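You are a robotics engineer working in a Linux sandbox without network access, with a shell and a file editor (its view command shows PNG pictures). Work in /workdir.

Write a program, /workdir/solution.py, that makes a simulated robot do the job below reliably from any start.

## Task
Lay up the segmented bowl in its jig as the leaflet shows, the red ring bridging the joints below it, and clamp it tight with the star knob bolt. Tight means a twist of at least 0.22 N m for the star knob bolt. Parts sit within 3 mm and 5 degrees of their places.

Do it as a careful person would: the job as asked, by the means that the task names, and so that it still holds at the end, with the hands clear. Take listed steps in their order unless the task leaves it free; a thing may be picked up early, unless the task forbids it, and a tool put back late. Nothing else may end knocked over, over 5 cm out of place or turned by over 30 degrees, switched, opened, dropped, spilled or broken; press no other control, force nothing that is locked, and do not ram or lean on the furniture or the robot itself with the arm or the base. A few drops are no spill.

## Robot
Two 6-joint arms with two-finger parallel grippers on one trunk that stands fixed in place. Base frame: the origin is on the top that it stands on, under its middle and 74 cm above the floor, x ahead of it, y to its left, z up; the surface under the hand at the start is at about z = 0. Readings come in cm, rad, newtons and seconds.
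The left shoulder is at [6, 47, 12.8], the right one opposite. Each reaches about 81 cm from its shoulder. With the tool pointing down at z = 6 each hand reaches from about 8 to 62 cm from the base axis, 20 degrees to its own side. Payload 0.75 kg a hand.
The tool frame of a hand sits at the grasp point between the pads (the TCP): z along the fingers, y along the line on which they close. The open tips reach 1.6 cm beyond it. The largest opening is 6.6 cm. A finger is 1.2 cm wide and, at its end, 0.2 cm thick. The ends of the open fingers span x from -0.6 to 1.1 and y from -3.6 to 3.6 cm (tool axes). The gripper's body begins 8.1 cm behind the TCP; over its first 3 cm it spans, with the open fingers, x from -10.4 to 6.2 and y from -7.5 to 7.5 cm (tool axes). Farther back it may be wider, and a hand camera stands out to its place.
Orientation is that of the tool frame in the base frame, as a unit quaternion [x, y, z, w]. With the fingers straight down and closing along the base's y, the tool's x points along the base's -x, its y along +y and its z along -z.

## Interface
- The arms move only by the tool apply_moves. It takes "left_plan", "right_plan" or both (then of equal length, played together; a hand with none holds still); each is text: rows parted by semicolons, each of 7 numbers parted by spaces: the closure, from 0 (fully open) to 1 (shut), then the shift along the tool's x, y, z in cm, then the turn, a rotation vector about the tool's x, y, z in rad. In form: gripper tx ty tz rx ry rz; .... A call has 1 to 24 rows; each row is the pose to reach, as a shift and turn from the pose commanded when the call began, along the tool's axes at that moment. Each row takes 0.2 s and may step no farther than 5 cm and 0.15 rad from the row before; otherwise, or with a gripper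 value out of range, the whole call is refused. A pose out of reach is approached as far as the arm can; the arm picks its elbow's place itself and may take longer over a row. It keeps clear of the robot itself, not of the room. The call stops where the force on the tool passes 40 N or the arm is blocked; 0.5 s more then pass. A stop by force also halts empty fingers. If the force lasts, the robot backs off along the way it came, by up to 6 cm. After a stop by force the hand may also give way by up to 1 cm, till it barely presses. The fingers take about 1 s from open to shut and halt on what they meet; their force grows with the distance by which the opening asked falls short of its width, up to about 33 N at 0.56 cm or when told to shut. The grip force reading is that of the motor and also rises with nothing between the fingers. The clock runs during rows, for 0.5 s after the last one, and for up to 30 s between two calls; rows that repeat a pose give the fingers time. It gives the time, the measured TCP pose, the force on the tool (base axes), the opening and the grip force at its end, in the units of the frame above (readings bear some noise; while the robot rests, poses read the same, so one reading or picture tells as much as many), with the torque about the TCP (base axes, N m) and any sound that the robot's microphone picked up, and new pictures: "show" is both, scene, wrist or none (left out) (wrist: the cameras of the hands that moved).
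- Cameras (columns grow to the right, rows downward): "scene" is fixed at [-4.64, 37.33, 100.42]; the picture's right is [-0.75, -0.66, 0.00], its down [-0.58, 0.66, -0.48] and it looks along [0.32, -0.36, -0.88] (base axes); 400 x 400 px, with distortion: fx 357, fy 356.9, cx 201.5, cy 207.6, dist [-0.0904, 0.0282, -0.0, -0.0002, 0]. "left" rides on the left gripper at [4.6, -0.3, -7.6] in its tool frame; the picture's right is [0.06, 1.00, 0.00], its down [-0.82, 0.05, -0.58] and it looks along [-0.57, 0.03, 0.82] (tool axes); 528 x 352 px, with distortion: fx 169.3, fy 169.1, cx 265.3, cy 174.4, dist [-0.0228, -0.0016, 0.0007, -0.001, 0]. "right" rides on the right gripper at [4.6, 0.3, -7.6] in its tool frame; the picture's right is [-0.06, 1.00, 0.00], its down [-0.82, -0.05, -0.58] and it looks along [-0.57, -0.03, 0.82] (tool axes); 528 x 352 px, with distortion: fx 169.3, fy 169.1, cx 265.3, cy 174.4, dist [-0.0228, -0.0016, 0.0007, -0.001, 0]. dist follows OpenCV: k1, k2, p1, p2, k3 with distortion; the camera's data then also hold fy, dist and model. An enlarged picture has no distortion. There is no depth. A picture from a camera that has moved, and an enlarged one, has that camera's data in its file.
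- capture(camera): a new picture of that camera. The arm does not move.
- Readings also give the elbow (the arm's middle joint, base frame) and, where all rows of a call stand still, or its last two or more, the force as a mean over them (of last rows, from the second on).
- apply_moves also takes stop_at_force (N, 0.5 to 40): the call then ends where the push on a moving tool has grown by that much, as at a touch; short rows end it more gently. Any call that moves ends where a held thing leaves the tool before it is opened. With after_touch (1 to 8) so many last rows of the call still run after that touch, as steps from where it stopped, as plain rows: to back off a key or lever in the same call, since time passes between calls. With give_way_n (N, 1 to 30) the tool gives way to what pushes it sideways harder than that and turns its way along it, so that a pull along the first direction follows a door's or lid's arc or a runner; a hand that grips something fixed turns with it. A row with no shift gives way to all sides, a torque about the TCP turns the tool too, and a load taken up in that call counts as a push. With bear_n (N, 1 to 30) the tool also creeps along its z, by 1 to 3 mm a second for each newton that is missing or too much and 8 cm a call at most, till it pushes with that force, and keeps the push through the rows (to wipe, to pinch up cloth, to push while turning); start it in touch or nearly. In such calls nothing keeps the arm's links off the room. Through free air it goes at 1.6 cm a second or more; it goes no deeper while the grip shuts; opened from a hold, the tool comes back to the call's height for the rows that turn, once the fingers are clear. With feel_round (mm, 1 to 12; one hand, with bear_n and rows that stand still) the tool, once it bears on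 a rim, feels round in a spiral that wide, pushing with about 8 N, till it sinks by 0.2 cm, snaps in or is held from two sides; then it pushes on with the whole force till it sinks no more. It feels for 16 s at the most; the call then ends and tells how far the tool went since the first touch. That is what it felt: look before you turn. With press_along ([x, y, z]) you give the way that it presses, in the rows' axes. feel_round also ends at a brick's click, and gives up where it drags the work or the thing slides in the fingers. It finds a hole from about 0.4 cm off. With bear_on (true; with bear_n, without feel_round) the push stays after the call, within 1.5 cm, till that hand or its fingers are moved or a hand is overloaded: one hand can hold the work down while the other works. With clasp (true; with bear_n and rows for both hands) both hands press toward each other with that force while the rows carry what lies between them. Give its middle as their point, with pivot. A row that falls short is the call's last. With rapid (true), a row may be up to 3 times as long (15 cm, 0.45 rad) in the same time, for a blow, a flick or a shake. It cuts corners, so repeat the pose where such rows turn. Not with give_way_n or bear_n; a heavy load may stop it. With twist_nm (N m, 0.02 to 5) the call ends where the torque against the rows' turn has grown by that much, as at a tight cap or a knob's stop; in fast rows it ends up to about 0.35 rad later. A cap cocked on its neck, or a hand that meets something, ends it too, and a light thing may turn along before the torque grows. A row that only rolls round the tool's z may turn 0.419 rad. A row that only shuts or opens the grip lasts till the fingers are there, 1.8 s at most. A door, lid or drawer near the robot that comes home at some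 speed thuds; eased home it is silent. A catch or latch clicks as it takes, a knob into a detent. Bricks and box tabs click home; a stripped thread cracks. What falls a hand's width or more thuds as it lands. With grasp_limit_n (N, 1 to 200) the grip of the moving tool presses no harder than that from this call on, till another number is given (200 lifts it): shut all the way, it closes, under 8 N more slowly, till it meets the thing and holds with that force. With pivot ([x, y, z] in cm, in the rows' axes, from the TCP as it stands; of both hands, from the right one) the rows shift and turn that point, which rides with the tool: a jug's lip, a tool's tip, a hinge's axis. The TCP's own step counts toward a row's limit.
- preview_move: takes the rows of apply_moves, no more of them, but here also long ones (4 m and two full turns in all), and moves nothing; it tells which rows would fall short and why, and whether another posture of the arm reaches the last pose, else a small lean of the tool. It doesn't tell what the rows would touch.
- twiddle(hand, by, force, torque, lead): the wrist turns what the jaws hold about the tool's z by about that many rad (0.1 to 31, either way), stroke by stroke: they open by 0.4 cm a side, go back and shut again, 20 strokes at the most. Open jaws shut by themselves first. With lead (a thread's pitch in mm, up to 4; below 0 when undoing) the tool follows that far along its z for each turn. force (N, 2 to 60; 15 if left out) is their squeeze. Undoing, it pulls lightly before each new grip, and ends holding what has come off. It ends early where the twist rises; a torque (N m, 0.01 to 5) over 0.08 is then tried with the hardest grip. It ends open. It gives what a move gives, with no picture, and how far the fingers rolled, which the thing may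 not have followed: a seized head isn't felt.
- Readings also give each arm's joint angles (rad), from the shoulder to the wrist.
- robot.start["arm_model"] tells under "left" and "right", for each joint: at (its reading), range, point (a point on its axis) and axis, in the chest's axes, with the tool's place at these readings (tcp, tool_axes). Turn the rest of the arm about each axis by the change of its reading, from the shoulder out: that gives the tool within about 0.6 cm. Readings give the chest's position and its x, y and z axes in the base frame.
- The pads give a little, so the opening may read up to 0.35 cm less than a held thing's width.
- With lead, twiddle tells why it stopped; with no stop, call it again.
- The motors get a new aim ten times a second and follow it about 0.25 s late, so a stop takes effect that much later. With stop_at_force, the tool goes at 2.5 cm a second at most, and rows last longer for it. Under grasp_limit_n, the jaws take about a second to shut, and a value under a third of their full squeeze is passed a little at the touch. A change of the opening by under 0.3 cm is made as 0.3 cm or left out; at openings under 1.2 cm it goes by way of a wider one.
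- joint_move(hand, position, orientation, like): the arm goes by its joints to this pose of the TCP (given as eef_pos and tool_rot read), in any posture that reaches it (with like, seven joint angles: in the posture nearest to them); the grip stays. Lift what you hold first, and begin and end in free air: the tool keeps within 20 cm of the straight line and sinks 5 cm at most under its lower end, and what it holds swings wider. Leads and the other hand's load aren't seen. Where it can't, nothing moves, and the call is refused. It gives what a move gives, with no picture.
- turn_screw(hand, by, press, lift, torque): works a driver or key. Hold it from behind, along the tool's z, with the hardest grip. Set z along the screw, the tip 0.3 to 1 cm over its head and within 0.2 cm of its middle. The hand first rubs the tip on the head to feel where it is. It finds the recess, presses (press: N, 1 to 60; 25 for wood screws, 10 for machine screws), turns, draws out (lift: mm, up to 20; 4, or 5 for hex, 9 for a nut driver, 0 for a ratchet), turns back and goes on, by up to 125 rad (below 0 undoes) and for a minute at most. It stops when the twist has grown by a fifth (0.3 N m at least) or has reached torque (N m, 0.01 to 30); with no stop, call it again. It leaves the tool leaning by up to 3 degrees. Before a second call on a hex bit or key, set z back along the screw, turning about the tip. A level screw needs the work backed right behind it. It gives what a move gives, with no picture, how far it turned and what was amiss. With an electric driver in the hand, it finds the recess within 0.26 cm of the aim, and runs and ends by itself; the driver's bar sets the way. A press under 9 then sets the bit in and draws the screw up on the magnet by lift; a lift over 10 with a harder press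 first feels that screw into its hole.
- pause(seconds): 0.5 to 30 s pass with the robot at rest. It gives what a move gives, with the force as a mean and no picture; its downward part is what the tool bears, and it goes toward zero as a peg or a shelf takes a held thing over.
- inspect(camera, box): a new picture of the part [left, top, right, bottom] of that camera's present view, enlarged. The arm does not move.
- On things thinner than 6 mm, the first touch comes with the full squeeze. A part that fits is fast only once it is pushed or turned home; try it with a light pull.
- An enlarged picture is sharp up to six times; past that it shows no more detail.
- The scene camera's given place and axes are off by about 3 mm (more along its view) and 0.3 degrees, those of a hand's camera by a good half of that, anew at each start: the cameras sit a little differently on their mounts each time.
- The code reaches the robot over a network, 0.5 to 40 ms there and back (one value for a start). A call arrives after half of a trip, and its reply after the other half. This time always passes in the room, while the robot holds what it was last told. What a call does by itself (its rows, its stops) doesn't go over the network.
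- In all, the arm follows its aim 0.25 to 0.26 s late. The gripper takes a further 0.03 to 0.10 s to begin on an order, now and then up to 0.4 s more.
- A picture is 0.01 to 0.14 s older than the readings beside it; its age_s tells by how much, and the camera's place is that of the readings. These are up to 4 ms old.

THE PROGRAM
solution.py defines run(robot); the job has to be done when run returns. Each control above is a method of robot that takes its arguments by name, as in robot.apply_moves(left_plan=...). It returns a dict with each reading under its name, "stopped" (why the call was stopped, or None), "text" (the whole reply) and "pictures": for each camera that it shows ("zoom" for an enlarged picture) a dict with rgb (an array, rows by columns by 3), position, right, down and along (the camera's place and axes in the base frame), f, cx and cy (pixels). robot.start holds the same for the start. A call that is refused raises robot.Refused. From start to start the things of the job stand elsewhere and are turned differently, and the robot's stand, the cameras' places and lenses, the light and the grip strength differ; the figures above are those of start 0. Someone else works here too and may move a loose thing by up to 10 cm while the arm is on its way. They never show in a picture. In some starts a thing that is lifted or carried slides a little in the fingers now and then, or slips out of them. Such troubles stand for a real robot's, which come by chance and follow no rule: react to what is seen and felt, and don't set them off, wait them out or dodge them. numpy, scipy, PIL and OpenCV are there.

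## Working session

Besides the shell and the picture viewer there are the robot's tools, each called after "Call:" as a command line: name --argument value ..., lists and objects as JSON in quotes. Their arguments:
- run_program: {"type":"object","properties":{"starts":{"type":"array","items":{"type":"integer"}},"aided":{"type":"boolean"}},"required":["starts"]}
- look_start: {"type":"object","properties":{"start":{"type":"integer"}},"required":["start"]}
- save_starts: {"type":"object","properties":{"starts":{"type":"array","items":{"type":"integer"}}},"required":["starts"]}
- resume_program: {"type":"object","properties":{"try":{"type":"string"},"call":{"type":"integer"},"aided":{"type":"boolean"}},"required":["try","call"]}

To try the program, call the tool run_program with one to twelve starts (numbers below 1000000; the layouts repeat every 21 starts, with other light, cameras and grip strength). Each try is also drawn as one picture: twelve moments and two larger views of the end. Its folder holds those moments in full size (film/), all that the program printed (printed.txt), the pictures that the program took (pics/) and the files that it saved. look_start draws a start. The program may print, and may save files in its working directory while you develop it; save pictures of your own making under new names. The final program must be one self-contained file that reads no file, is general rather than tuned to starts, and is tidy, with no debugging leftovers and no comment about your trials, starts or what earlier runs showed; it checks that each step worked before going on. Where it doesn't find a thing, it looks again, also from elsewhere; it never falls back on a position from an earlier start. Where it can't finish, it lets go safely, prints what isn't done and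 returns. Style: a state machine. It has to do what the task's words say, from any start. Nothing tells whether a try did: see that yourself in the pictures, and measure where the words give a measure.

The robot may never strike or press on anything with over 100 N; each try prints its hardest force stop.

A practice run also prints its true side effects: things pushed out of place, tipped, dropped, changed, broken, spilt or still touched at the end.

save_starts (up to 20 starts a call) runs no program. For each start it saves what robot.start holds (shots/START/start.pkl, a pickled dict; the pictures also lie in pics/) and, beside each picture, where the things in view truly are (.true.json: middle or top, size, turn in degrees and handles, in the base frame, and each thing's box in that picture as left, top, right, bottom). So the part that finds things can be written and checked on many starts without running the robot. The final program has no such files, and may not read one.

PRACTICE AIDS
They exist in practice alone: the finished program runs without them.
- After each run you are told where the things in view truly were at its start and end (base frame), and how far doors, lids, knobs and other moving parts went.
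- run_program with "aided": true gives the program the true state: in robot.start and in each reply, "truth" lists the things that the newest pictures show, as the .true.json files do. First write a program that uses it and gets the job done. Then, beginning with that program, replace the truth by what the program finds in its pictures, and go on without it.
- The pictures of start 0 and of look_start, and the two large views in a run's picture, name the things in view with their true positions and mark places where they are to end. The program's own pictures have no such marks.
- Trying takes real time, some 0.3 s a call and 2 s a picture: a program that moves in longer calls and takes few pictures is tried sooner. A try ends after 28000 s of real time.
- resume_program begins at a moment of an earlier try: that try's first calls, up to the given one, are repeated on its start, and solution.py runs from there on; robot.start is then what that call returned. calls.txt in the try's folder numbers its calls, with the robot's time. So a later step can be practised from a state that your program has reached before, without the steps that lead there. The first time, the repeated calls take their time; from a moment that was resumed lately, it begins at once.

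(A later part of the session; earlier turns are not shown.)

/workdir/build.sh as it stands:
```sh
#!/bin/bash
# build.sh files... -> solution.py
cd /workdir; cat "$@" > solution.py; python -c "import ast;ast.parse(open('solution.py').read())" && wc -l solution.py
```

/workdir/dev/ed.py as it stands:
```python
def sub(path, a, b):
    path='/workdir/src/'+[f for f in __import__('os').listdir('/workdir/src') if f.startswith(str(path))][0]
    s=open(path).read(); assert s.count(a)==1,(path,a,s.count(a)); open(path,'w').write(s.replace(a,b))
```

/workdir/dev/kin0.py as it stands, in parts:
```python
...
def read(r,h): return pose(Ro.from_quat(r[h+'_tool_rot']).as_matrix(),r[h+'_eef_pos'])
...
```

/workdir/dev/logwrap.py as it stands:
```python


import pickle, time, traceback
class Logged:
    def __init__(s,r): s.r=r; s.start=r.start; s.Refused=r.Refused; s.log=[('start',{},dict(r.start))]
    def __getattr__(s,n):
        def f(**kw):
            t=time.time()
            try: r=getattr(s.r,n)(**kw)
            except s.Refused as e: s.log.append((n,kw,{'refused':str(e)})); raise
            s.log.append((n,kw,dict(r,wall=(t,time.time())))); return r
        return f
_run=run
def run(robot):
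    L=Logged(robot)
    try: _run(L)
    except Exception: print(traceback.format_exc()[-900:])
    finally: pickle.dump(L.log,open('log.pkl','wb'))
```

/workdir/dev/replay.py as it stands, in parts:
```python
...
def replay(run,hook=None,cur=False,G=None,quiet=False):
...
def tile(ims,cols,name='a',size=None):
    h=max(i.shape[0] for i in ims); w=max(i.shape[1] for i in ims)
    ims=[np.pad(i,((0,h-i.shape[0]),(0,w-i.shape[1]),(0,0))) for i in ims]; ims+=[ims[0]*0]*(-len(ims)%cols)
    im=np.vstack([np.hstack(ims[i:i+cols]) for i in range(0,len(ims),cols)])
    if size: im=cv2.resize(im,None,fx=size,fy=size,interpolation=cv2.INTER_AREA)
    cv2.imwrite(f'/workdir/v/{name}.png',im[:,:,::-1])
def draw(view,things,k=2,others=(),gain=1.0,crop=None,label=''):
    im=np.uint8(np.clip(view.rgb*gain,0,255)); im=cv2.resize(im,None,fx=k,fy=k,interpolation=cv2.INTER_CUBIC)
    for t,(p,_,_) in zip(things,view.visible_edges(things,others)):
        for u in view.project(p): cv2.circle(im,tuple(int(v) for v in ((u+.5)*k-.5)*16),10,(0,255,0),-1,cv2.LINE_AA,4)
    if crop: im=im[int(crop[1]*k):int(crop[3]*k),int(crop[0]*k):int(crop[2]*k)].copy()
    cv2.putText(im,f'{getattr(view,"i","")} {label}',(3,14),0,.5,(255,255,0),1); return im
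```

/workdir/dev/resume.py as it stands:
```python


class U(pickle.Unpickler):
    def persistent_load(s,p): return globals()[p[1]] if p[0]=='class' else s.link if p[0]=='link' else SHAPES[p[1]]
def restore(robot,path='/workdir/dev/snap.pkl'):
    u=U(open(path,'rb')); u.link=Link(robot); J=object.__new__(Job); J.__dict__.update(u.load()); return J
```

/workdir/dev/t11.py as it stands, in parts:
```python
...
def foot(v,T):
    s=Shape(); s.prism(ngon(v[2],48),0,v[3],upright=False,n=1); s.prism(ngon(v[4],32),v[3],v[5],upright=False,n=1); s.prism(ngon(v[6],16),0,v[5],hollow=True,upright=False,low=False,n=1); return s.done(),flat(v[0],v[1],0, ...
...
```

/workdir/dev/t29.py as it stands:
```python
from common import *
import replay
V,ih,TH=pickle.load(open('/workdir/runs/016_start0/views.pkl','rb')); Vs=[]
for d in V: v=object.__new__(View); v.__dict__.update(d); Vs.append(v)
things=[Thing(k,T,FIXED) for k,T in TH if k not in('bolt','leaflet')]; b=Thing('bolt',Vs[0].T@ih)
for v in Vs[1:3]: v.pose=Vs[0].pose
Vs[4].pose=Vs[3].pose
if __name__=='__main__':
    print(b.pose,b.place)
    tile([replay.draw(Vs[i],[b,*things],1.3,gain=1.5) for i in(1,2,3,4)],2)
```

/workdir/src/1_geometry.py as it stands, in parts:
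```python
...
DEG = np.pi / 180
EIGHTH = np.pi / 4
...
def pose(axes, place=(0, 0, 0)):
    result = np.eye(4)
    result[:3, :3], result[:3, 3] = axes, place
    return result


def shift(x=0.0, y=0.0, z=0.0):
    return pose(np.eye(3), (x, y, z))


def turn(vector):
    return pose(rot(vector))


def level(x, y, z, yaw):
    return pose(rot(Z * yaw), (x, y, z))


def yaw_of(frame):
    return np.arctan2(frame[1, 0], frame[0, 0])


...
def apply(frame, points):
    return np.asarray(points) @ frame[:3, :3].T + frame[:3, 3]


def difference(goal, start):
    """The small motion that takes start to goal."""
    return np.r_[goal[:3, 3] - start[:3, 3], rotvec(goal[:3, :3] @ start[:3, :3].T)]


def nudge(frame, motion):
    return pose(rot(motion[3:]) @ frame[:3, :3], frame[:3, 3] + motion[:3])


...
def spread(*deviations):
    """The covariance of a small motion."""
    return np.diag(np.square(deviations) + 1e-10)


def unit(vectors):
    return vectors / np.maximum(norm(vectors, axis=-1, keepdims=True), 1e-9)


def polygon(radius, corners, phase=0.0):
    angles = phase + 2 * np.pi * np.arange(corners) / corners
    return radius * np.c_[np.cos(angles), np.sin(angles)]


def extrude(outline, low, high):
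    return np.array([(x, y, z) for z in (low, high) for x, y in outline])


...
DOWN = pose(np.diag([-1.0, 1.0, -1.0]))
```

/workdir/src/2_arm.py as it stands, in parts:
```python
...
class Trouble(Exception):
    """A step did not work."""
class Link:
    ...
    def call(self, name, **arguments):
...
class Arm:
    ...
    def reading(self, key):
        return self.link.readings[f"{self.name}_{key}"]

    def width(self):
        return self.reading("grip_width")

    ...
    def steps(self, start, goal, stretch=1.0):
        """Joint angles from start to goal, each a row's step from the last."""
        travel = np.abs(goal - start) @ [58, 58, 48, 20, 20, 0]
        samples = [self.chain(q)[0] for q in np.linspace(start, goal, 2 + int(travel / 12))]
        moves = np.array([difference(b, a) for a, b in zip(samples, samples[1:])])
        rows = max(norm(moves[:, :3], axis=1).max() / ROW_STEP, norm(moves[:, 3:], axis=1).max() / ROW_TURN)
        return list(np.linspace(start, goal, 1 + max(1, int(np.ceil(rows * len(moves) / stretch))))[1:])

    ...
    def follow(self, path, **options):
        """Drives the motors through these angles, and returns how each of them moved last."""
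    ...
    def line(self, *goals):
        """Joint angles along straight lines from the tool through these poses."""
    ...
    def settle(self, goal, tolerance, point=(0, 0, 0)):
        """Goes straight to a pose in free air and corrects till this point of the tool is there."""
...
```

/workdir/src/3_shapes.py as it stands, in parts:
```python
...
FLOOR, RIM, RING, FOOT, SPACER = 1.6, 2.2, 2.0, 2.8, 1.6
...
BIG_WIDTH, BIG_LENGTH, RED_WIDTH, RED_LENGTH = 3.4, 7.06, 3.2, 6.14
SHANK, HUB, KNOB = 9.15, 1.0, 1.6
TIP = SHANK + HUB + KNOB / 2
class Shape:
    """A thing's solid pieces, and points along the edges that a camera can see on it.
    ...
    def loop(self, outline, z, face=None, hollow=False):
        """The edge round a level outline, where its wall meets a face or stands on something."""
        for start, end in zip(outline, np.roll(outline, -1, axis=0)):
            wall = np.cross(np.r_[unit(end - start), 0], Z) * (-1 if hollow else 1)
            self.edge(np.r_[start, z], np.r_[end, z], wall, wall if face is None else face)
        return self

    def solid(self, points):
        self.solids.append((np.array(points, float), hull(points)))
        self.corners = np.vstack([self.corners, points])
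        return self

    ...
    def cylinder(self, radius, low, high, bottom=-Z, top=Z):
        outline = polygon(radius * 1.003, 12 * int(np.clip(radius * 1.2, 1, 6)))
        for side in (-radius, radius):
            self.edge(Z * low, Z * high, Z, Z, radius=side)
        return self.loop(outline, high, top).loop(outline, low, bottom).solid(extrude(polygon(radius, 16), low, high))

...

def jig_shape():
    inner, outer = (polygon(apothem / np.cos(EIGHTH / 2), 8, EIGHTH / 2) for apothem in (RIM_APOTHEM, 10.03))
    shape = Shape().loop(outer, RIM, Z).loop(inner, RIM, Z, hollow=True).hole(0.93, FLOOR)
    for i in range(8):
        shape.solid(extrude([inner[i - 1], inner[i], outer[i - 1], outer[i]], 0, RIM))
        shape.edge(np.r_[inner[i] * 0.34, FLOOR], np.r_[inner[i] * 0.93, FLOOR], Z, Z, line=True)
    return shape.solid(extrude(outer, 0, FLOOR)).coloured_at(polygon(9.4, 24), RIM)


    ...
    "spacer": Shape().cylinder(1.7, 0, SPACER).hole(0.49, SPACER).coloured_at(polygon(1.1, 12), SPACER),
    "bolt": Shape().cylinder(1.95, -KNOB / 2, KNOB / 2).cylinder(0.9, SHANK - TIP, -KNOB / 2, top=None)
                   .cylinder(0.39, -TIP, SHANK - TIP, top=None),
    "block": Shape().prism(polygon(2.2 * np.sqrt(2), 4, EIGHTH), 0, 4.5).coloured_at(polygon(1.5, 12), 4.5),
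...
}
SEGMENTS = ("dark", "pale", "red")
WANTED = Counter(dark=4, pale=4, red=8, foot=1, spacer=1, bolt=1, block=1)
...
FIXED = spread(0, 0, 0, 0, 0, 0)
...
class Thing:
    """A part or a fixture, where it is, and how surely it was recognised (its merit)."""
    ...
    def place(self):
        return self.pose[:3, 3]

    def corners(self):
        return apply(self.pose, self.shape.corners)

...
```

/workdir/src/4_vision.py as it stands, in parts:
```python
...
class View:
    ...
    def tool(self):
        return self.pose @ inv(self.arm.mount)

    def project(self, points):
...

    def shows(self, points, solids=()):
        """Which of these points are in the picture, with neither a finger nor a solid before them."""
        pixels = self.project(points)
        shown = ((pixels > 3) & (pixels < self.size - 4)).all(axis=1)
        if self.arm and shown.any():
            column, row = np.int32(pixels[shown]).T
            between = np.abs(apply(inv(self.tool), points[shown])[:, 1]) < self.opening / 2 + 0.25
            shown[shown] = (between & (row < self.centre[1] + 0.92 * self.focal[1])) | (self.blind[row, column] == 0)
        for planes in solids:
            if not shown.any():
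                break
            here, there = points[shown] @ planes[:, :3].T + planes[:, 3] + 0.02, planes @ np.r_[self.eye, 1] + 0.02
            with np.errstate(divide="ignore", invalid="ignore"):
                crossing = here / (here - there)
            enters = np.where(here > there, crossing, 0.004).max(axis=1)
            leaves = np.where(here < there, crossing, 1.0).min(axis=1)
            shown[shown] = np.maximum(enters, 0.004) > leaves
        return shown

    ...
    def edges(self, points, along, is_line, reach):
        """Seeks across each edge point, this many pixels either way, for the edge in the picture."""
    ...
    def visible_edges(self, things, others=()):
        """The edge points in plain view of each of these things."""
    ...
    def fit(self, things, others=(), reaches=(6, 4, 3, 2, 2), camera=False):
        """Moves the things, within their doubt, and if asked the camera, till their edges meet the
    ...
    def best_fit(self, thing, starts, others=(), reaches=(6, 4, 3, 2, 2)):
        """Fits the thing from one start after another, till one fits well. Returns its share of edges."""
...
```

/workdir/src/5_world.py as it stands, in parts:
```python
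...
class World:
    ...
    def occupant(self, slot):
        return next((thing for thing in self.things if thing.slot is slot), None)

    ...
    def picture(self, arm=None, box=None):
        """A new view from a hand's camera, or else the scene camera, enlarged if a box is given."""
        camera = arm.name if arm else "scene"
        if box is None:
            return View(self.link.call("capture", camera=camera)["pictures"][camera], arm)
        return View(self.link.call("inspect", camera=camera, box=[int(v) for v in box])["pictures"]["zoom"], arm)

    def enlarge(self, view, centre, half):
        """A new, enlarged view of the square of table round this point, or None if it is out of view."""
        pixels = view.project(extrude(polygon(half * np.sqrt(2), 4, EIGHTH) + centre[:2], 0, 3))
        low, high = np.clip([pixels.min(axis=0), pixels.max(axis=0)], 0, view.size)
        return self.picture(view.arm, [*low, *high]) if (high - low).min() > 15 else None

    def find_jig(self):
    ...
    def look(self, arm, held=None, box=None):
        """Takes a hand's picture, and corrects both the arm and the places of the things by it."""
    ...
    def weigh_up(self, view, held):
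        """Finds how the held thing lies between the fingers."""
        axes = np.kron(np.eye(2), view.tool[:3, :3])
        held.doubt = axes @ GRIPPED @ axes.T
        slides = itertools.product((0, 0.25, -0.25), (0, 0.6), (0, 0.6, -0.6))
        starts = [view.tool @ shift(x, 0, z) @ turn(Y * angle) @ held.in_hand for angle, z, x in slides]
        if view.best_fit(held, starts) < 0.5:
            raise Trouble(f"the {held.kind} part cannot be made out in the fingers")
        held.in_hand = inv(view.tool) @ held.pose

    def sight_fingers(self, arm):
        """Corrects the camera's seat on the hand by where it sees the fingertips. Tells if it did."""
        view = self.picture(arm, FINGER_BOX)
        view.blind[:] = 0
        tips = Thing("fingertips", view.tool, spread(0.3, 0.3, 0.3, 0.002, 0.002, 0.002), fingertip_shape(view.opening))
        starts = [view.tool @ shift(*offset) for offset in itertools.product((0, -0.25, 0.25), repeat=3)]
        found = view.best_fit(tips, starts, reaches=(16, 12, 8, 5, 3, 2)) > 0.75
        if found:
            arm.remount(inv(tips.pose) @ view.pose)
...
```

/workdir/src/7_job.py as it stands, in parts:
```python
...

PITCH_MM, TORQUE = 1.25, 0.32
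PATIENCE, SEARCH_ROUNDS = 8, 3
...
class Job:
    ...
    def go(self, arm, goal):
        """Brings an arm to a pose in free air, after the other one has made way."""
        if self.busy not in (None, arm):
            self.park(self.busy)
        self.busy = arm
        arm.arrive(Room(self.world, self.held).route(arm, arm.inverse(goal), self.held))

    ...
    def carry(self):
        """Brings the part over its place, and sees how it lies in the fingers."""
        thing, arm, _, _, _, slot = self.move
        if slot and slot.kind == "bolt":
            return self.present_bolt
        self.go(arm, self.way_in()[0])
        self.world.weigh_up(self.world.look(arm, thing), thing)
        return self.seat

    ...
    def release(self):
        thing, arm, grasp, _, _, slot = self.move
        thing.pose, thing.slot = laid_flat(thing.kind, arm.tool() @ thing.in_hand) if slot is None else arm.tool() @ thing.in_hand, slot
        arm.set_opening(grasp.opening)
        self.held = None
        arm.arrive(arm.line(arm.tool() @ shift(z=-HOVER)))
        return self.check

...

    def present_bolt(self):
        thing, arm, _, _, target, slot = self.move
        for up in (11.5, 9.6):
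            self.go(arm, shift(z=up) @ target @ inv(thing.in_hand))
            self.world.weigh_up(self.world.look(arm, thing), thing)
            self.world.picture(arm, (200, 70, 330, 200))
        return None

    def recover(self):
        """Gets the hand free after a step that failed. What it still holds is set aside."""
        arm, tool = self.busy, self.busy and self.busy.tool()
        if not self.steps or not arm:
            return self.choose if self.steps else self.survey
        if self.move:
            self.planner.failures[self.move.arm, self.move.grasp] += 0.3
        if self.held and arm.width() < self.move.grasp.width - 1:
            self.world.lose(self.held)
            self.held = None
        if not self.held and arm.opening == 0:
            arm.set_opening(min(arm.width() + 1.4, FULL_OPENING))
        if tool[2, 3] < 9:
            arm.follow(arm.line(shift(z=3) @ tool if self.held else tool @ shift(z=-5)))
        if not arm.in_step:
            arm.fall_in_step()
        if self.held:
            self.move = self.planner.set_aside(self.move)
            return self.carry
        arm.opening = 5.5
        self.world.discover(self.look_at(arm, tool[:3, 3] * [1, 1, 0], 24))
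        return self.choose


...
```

View /workdir/v/a.png

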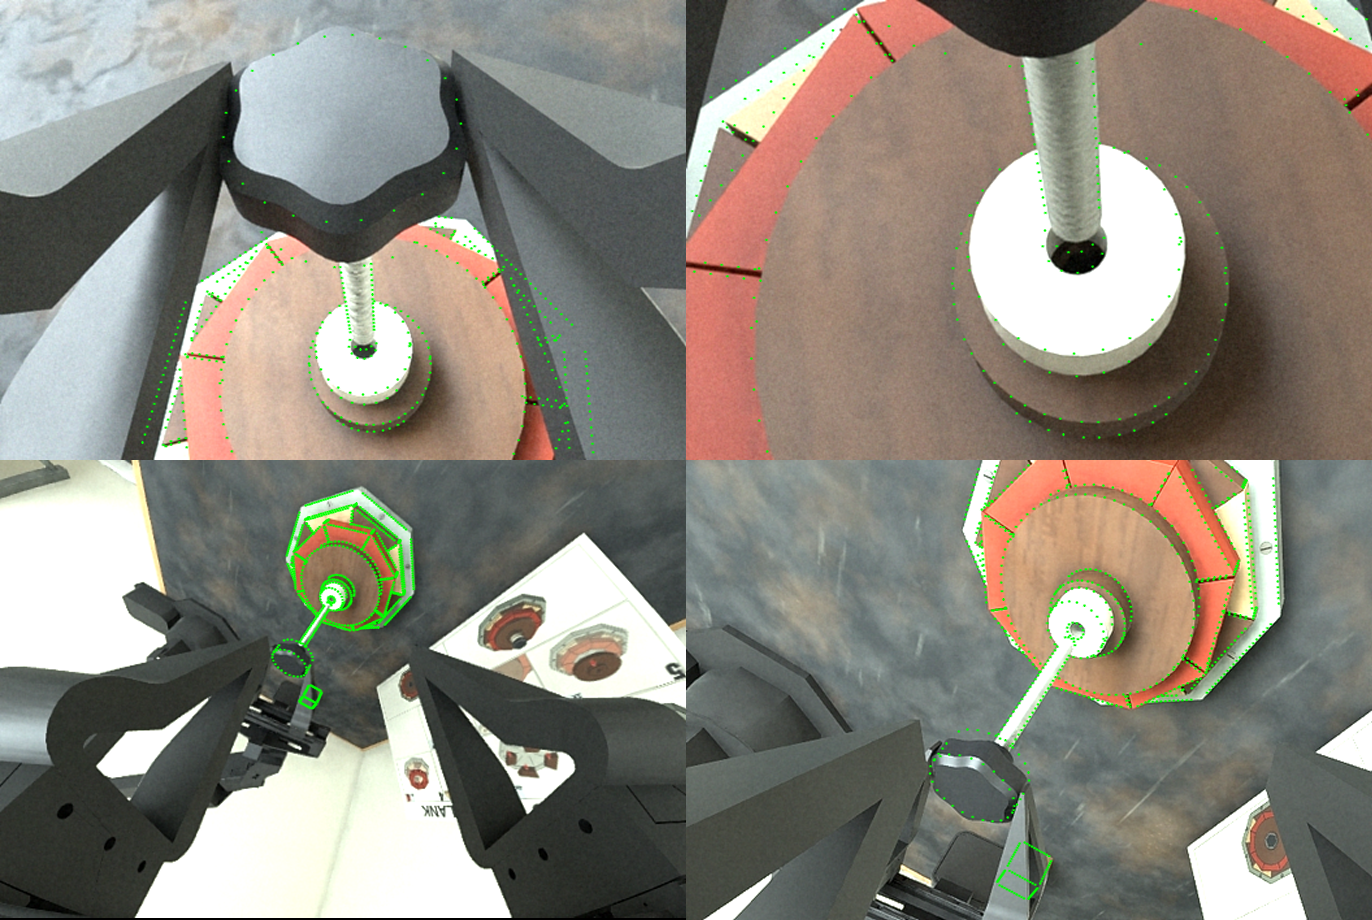

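```bash
cd /workdir/dev && cat > t30.py <<'EOF'
from t29 import *
from scipy.optimize import least_squares
def star(r,a):
    th=np.arange(36)*10*DEG; return polygon(1,36)*(r+a*np.cos(6*th))[:,None]
def mk(p):
    r1,a,r2,H,tip,rs=p; s=Shape().loop(star(r1,a),.8,Z); s.samples[:,6:9]=Z
    s.loop(star(r2,a*r2/r1),.8-H,-Z).solid(np.vstack([extrude(polygon(r2-a,12),.8-H,.4),extrude(polygon(r1-a,12),.8,.8)]))
    return s.cylinder(rs,-tip,-1.8,top=None)
best=None
p0=np.array([1.72,.12,2.05,1.4,10.95,.39]); T0=b.pose
res=[]
for ph in range(0,60,10):
    t=Thing('bolt',T0@turn(Z*ph*DEG),spread(.3,.3,.3,.02,.02,.1),mk(p0)); res.append((Vs[1].fit([t],reaches=(10,8,6,4,3))[0],t.pose))
print([round(r[0],2) for r in res]); T=max(res,key=lambda r:r[0])[1]; p=p0.copy()
for reach in(8,6,5,4,3,3,3):
    obs=[]
    for v in(Vs[1],Vs[2],Vs[4]):
        t=Thing('bolt',T,shape=mk(p)); S=t.shape.samples
        def pts(t,v):
            S=t.shape.samples; P=apply(t.pose,S[:,:3]); al=S[:,3:6]@t.pose[:3,:3].T; return P+S[:,12:13]*unit(np.cross(al,unit(v.eye-P))),al
        P,al=pts(t,v); vis=v.visible_edges([t],things)[0][0]; k=np.array([norm(vis-x,axis=1).min()<1e-6 for x in P]); e=v.edges(P[k],al[k],np.zeros(k.sum(),bool),reach); obs.append((v,k,e.pixels+e.normals*e.offsets[:,None],e.normals,np.minimum(e.contrast/20,1)*e.weights))
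    n=len(S)
    def f(x):
        sh=mk(x[6:])
        if len(sh.samples)!=n: sh=mk(np.r_[x[6:10],p[4],x[11]]); sh.samples[-1:]=sh.samples[-1:]
        t=Thing('bolt',nudge(T,x[:6]),shape=sh)
        return np.concatenate([((v.project(pts(t,v)[0][k])-u)*nn).sum(1)*w for v,k,u,nn,w in obs]+[(x[6:]-p0)*1])
    r=least_squares(f,np.r_[np.zeros(6),p],loss='cauchy',f_scale=.6); T=nudge(T,r.x[:6]); p=r.x[6:]; print(p,T[:3,3],apply(T,[0,0,-p[4]]),round(r.cost,1))
t=Thing('bolt',T,shape=mk(p)); print(difference(inv(Vs[0].T)@T,ih),inv(Vs[0].T)@T)
tile([replay.draw(Vs[i],[t],1.3,things,gain=1.5) for i in(1,2)]+[replay.draw(Vs[4],[t],2.4,things,gain=1.5,crop=(130,110,400,300))],2)
EOF
python t30.py
```

```text
[np.float64(0.88), np.float64(0.67), np.float64(0.63), np.float64(0.6), np.float64(0.59), np.float64(0.75)]
[ 1.72  0.14  2.01  1.32 10.8   0.4 ] [31.52 -7.05 22.29] [31.56 -6.99 11.49] 22.6
[ 1.72  0.14  2.01  1.31 10.8   0.4 ] [31.52 -7.05 22.28] [31.56 -6.99 11.48] 20.6
[ 1.72  0.14  2.01  1.31 10.79  0.4 ] [31.52 -7.05 22.28] [31.57 -6.99 11.5 ] 17.5
[ 1.72  0.14  2.01  1.31 10.79  0.4 ] [31.52 -7.05 22.28] [31.57 -6.99 11.5 ] 17.3
[ 1.72  0.14  2.01  1.3  10.79  0.4 ] [31.52 -7.05 22.28] [31.57 -6.99 11.5 ] 15.7
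[ 1.72  0.14  2.01  1.3  10.79  0.4 ] [31.52 -7.05 22.28] [31.57 -6.99 11.5 ] 15.8
[ 1.72  0.14  2.01  1.3  10.79  0.4 ] [31.52 -7.05 22.28] [31.57 -6.99 11.5 ] 15.8
[ 0.29  0.01 -0.12 -0.    0.   -0.  ] [[-0.39  0.01  0.92 -0.32]
 [ 0.    1.   -0.01 -0.01]
 [-0.92 -0.   -0.39  0.6 ]
 [ 0.    0.    0.    1.  ]]
```

View /workdir/v/a.png

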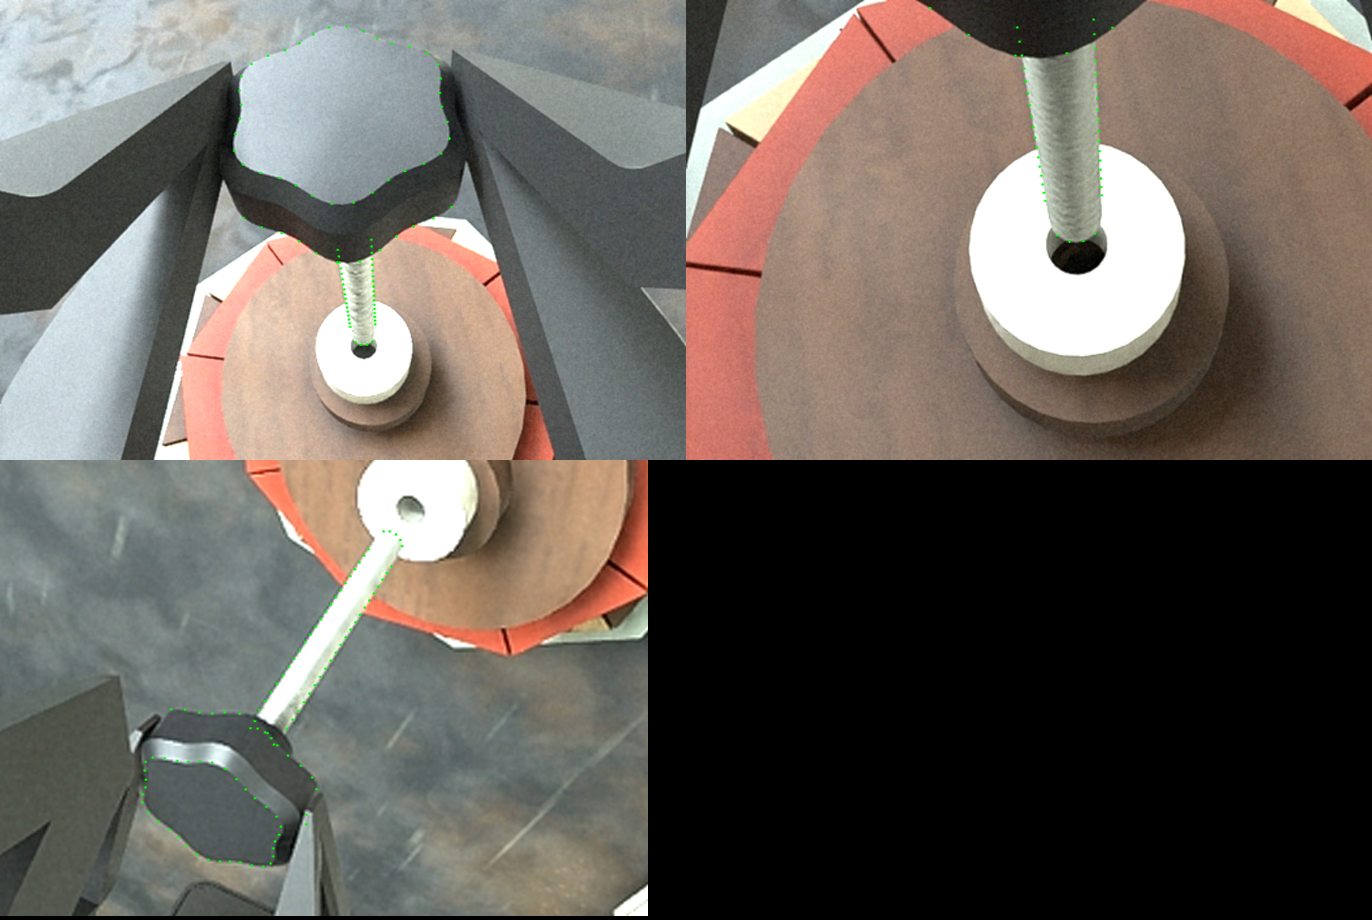

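```bash
cd /workdir/dev && python - <<'EOF'
from ed import sub
sub(3,'SHANK, HUB, KNOB = 9.15, 1.0, 1.6','SHANK, HUB, KNOB = 9.0, 1.0, 1.6')
sub(3,'''def jig_shape():''','''def bolt_shape(lobes):
    """The star knob bolt. Without lobes, it serves at any turn about its axis."""
    star = polygon(1, 36) * (1 + lobes * np.cos(np.arange(36) * 60 * DEG))[:, None]
    shape = Shape().solid(extrude(polygon(1.9, 16), -0.5, 0.6)).loop(1.72 * star, KNOB / 2, Z).loop(2.01 * star, -0.5, -Z)
    return shape.cylinder(0.9, SHANK - TIP, -KNOB / 2, top=None).cylinder(0.4, -TIP, SHANK - TIP, top=None)


def jig_shape():''')
sub(3,'''Shape().cylinder(1.95, -KNOB / 2, KNOB / 2).cylinder(0.9, SHANK - TIP, -KNOB / 2, top=None)
                   .cylinder(0.39, -TIP, SHANK - TIP, top=None),''','bolt_shape(0),')
sub(3,'SEGMENTS = (','STAR_BOLT = bolt_shape(0.081)\nSEGMENTS = (')
sub(5,'''        held.in_hand = inv(view.tool) @ held.pose
''','''        held.in_hand = inv(view.tool) @ held.pose

    def sight_bolt(self, view, bolt, others=()):
        """Fits the bolt closely, with the lobes of its knob. Returns the share of its edges found."""
        star = Thing("bolt", bolt.pose, spread(0.3, 0.3, 0.3, 0.025, 0.025, 0.15), STAR_BOLT)
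        starts = [bolt.pose @ turn(Z * phase * DEG) for phase in (0, 30, 15, -15)]
        support = view.best_fit(star, starts, others, reaches=(12, 9, 6, 4, 3, 2))
        bolt.pose = star.pose @ turn(-Z * yaw_of(inv(bolt.pose) @ star.pose))
        return support
''')
sub(5,'''        pixels = view.project(extrude(polygon(half * np.sqrt(2), 4, EIGHTH) + centre[:2], 0, 3))
        low, high = np.clip([pixels.min(axis=0), pixels.max(axis=0)], 0, view.size)
        return self.picture(view.arm, [*low, *high]) if (high - low).min() > 15 else None
''','''        box = view.box(extrude(polygon(half * np.sqrt(2), 4, EIGHTH) + centre[:2], 0, 3))
        return self.picture(view.arm, box) if min(box[2:] - box[:2]) > 15 else None
''')
sub(4,'''    def shows(self, points''','''    def box(self, points, margin=0):
        """The part of the picture that these points lie in."""
        pixels = self.project(points)
        return np.clip([pixels.min(axis=0) - margin, pixels.max(axis=0) + margin], 0, self.size).ravel()

    def shows(self, points''')
s=open('/workdir/src/7_job.py').read(); a=s.index('    def present_bolt(self)'); b=s.index('    def recover(self)')
s=s[:a]+'''    def tip_at(self, place, z):
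        """The tool's pose that holds the bolt upright, with its tip at this place and height."""
        return pose(self.move.target[:3, :3], [*place[:2], z + TIP]) @ inv(self.held.in_hand)

    def aim_bolt(self):
        """Holds the bolt's tip over the spacer, and takes a close look at both."""
        bolt, arm = self.move[:2]
        spacer = self.world.occupant(self.steps[4][0])
        self.go(arm, self.tip_at(spacer.place, STACK + 2))
        view = self.world.look(arm, bolt)
        self.world.weigh_up(view, bolt)
        arm.settle(self.tip_at(spacer.place, STACK + 1), 0.1, apply(bolt.in_hand, -Z * TIP))
        view = self.world.look(arm, bolt, view.box(np.vstack([bolt.corners(), spacer.corners()]), 15))
        bolt.pose = view.tool @ bolt.in_hand
        support = self.world.sight_bolt(view, bolt)
        print("bolt", support, difference(inv(view.tool) @ bolt.pose, bolt.in_hand).round(3))
        if support < 0.55:
            raise Trouble("the bolt cannot be made out in the fingers")
        bolt.in_hand = inv(view.tool) @ bolt.pose
        return self.insert_bolt

    def insert_bolt(self):
        """Feeds the bolt through spacer and foot. Where the tip lands beside a hole, it tries round it."""
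        bolt, arm = self.move[:2]
        tip, bias = apply(bolt.in_hand, -Z * TIP), np.zeros(2)
        for step, top in ((4, STACK), (3, STACK - SPACER)):
            hole = self.world.occupant(self.steps[step][0]).place[:2]
            for aside in bias + np.vstack([np.zeros((2, 2)), polygon(0.09, 4), polygon(0.16, 8)]):
                arm.settle(self.tip_at(hole + aside, top + 0.3), 0.06, tip)
                arm.follow(arm.line(self.tip_at(hole + aside, top - 0.7)))
                print("peck", step, aside.round(2), (apply(arm.tool(), tip) - [*hole, top]).round(2), arm.reading("wrist_force"))
                if apply(arm.tool(), tip)[2] < top - 0.4:
                    bias = aside
                    break
            else:
                raise Trouble("the bolt does not find its hole")
        for z in (5, 2.5, 1.6, 1.0, 0.5):
            arm.follow(arm.line(self.tip_at(self.world.jig.place[:2] + bias, z)))
            print("down", z, (apply(arm.tool(), tip) - self.world.jig.place).round(2), arm.reading("wrist_force"))
        self.world.picture(arm)
        return self.release

    def tighten(self):
        return None

'''+s[b:]
s=s.replace('return self.present_bolt','return self.aim_bolt').replace('PITCH_MM,','STACK = FLOOR + 2 * RING + FOOT + SPACER\nPITCH_MM,')
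open('/workdir/src/7_job.py','w').write(s)
EOF
cat > x3.py <<'EOF'
def _run(robot):
    J=restore(robot); t,a,g,src,target,slot=J.move; W=J.world
    J.aim_bolt(); J.insert_bolt(); J.release()
    def sight():
        v=W.look(a); z=W.look(a,None,v.box(t.corners(),25)); s=W.sight_bolt(z,t,[k for k in W.things if k.slot and k is not t]); print('knob',round(s,2),(t.place-W.jig.place).round(2),(t.pose[:2,2]/DEG).round(1))
    t.doubt=FIXED; sight()
    b=np.arctan2(*(t.place-a.shoulder)[1::-1]); T=level(*t.place[:2],t.place[2]+.8,b)@DOWN
    J.go(a,shift(z=5)@T); sight(); T=level(*t.place[:2],t.place[2]+.8,b)@DOWN
    a.settle(shift(z=2.5)@T,.1); a.settle(T,.08); W.picture(a)
    for i in range(3):
        r=J.link.call('twiddle',hand=a.name,by=12,force=15,torque=.32,lead=1.25); print(r['time'],(a.tool()[:3,3]-W.jig.place).round(2),a.width(),r['stopped'],{k:v for k,v in r.items() if not k.startswith(('left','right_','chest','right joints')) and k not in('text','pictures','time','stopped','wall')}); W.picture(a)
        if i==0 and 0: break
EOF
cd .. && ./build.sh src/*.py dev/logwrap.py dev/resume.py dev/x3.py
```

```text
1633 solution.py
```

Call:
resume_program --try "015_start0" --call 426

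```text
start 0: the program ran to its end; ended at 887 s after 46 calls; force stops 0; side effects: none; picture: runs/017_start0/film.png
truly, at the start (base frame, cm): dark segment middle [31.3, 27.0, 1.0], turned -41.0 degrees; pale segment middle [25.9, -26.8, 1.0], turned 139.0 degrees; dark segment middle [45.7, -10.3, 1.0], turned 79.0 degrees; pale segment middle [47.3, 13.2, 1.0], turned -161.0 degrees; dark segment middle [45.8, 0.8, 1.0], turned 140.0 degrees; pale segment middle [26.6, 7.9, 1.0], turned 134.0 degrees; dark segment middle [42.4, -39.3, 1.0], turned 21.0 degrees; pale segment middle [52.6, -52.4, 1.0], turned 4.0 degrees; red segment middle [32.3, -36.7, 1.0], turned -69.0 degrees; red segment middle [16.7, 30.6, 1.0], turned -63.0 degrees; red segment middle [12.1, 5.8, 1.0], turned 58.0 degrees; red segment middle [54.1, 22.4, 1.0], turned -31.0 degrees; red segment middle [17.3, -21.7, 1.0], turned -19.0 degrees; red segment middle [30.9, -55.7, 1.0], turned 118.0 degrees; red segment middle [28.8, 17.5, 1.0], turned -36.0 degrees; bowl foot middle [46.3, 36.4, 1.4], turned -90.0 degrees
truly, at the end (base frame, cm): dark segment middle [24.5, -7.0, 2.6], turned -180.0 degrees; pale segment middle [26.6, -11.9, 2.6], turned -135.0 degrees; dark segment middle [38.5, -7.0, 2.6], turned 0.0 degrees; pale segment middle [26.6, -2.0, 2.6], turned 135.0 degrees; dark segment middle [31.6, 0.0, 2.6], turned 90.0 degrees; pale segment middle [36.4, -2.0, 2.6], turned 45.0 degrees; dark segment middle [31.5, -14.0, 2.6], turned -90.0 degrees; pale segment middle [36.4, -11.9, 2.6], turned -45.0 degrees; red segment middle [33.8, -12.6, 4.6], turned -68.0 degrees; red segment middle [36.9, -4.7, 4.6], turned 23.0 degrees; red segment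 middle [25.9, -9.2, 4.6], turned -158.0 degrees; red segment middle [37.0, -9.3, 4.6], turned -23.0 degrees; red segment middle [33.7, -1.4, 4.6], turned 67.0 degrees; red segment middle [29.2, -12.3, 4.6], turned -112.0 degrees; red segment middle [26.1, -4.7, 4.6], turned 158.0 degrees; red segment middle [29.2, -1.5, 4.6], turned 112.0 degrees
bolt 0.9256346634654112 [ 0.093  0.012  0.031 -0.002  0.008 -0.004]
peck 4 [0. 0.] [-0.03 -0.02 -0.67] [0.3, 0.2, 1.7]
peck 3 [0. 0.] [-0.12 -0.05 -0.63] [0.9, 0.9, 1.4]
down 5 [-0.01 -0.12  4.93] [1.0, 0.1, 0.5]
down 2.5 [ 0.02 -0.09  2.54] [0.2, 0.4, 0.0]
down 1.6 [ 0.03 -0.01  1.57] [0.5, -0.3, 1.3]
down 1.0 [0.04 0.1  1.46] [-0.6, -0.5, 7.3]
down 0.5 [0.01 0.2  1.47] [-5.0, -10.4, 12.9]
knob 0.92 [-0.    0.09 12.19] [-0.2 -0. ]
knob 0.84 [ 3.000e-02 -1.000e-02  1.221e+01] [0.2 0.2]
772.5 [-1.000e-02 -1.800e-01  1.212e+01] 6.6 None {'fingers rolled': 12.008, 'strokes': 5}
833.5 [-0.19  0.04 10.46] 6.58 None {'fingers rolled': 12.008, 'strokes': 5}
886.9 [ 0.06  0.1  10.82] 5.09 None {'fingers rolled': 12.008, 'strokes': 5}
```

```bash
cd /workdir; wc -l src/* dev/*; ls runs
```

```text
     107 src/1_geometry.py
     267 src/2_arm.py
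     167 src/3_shapes.py
     293 src/4_vision.py
     210 src/5_world.py
     254 src/6_planner.py
     299 src/7_job.py
      36 dev/cams5.pkl
      11 dev/cams5b.pkl
      26 dev/common.py
      16 dev/e2.py
      16 dev/e3.py
      22 dev/e4.py
      18 dev/e5.py
      26 dev/e6.py
      13 dev/e7.py
      15 dev/e8.py
       3 dev/ed.py
      31 dev/kin0.py
      37 dev/lib0.py
      18 dev/logwrap.py
      10 dev/pics.py
      12 dev/plot.py
      20 dev/r1.py
      51 dev/replay.py
       6 dev/resume.py
      19 dev/sim.py
      80 dev/snap.pkl
      20 dev/snap.py
      14 dev/t1.py
      36 dev/t10.py
      35 dev/t11.py
      12 dev/t12.py
      27 dev/t13.py
      14 dev/t14.py
      17 dev/t15.py
      14 dev/t16.py
       8 dev/t17.py
       8 dev/t18.py
      18 dev/t19.py
      35 dev/t2.py
       7 dev/t20.py
      32 dev/t21.py
      28 dev/t22.py
       7 dev/t23.py
      27 dev/t24.py
      17 dev/t25.py
      13 dev/t26.py
      13 dev/t27.py
       9 dev/t28.py
      10 dev/t29.py
      38 dev/t3.py
      30 dev/t30.py
      45 dev/t4.py
      15 dev/t5.py
      13 dev/t6.py
      18 dev/t7.py
      19 dev/t8.py
      11 dev/t9.py
     110 dev/vis0.py
      13 dev/x1.py
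       8 dev/x2.py
      12 dev/x3.py
    8715 dev/z7.pkl
   11551 total
002_start1
003_start0
004_start0
005_start0
006_start0
006_start3
006_start8
007_start0
008_start1
009_start1
010_start7
011_start12
011_start2
011_start3
011_start4
011_start6
011_start8
012_start2
013_start2
014_start2
015_start0
016_start0
017_start0
```

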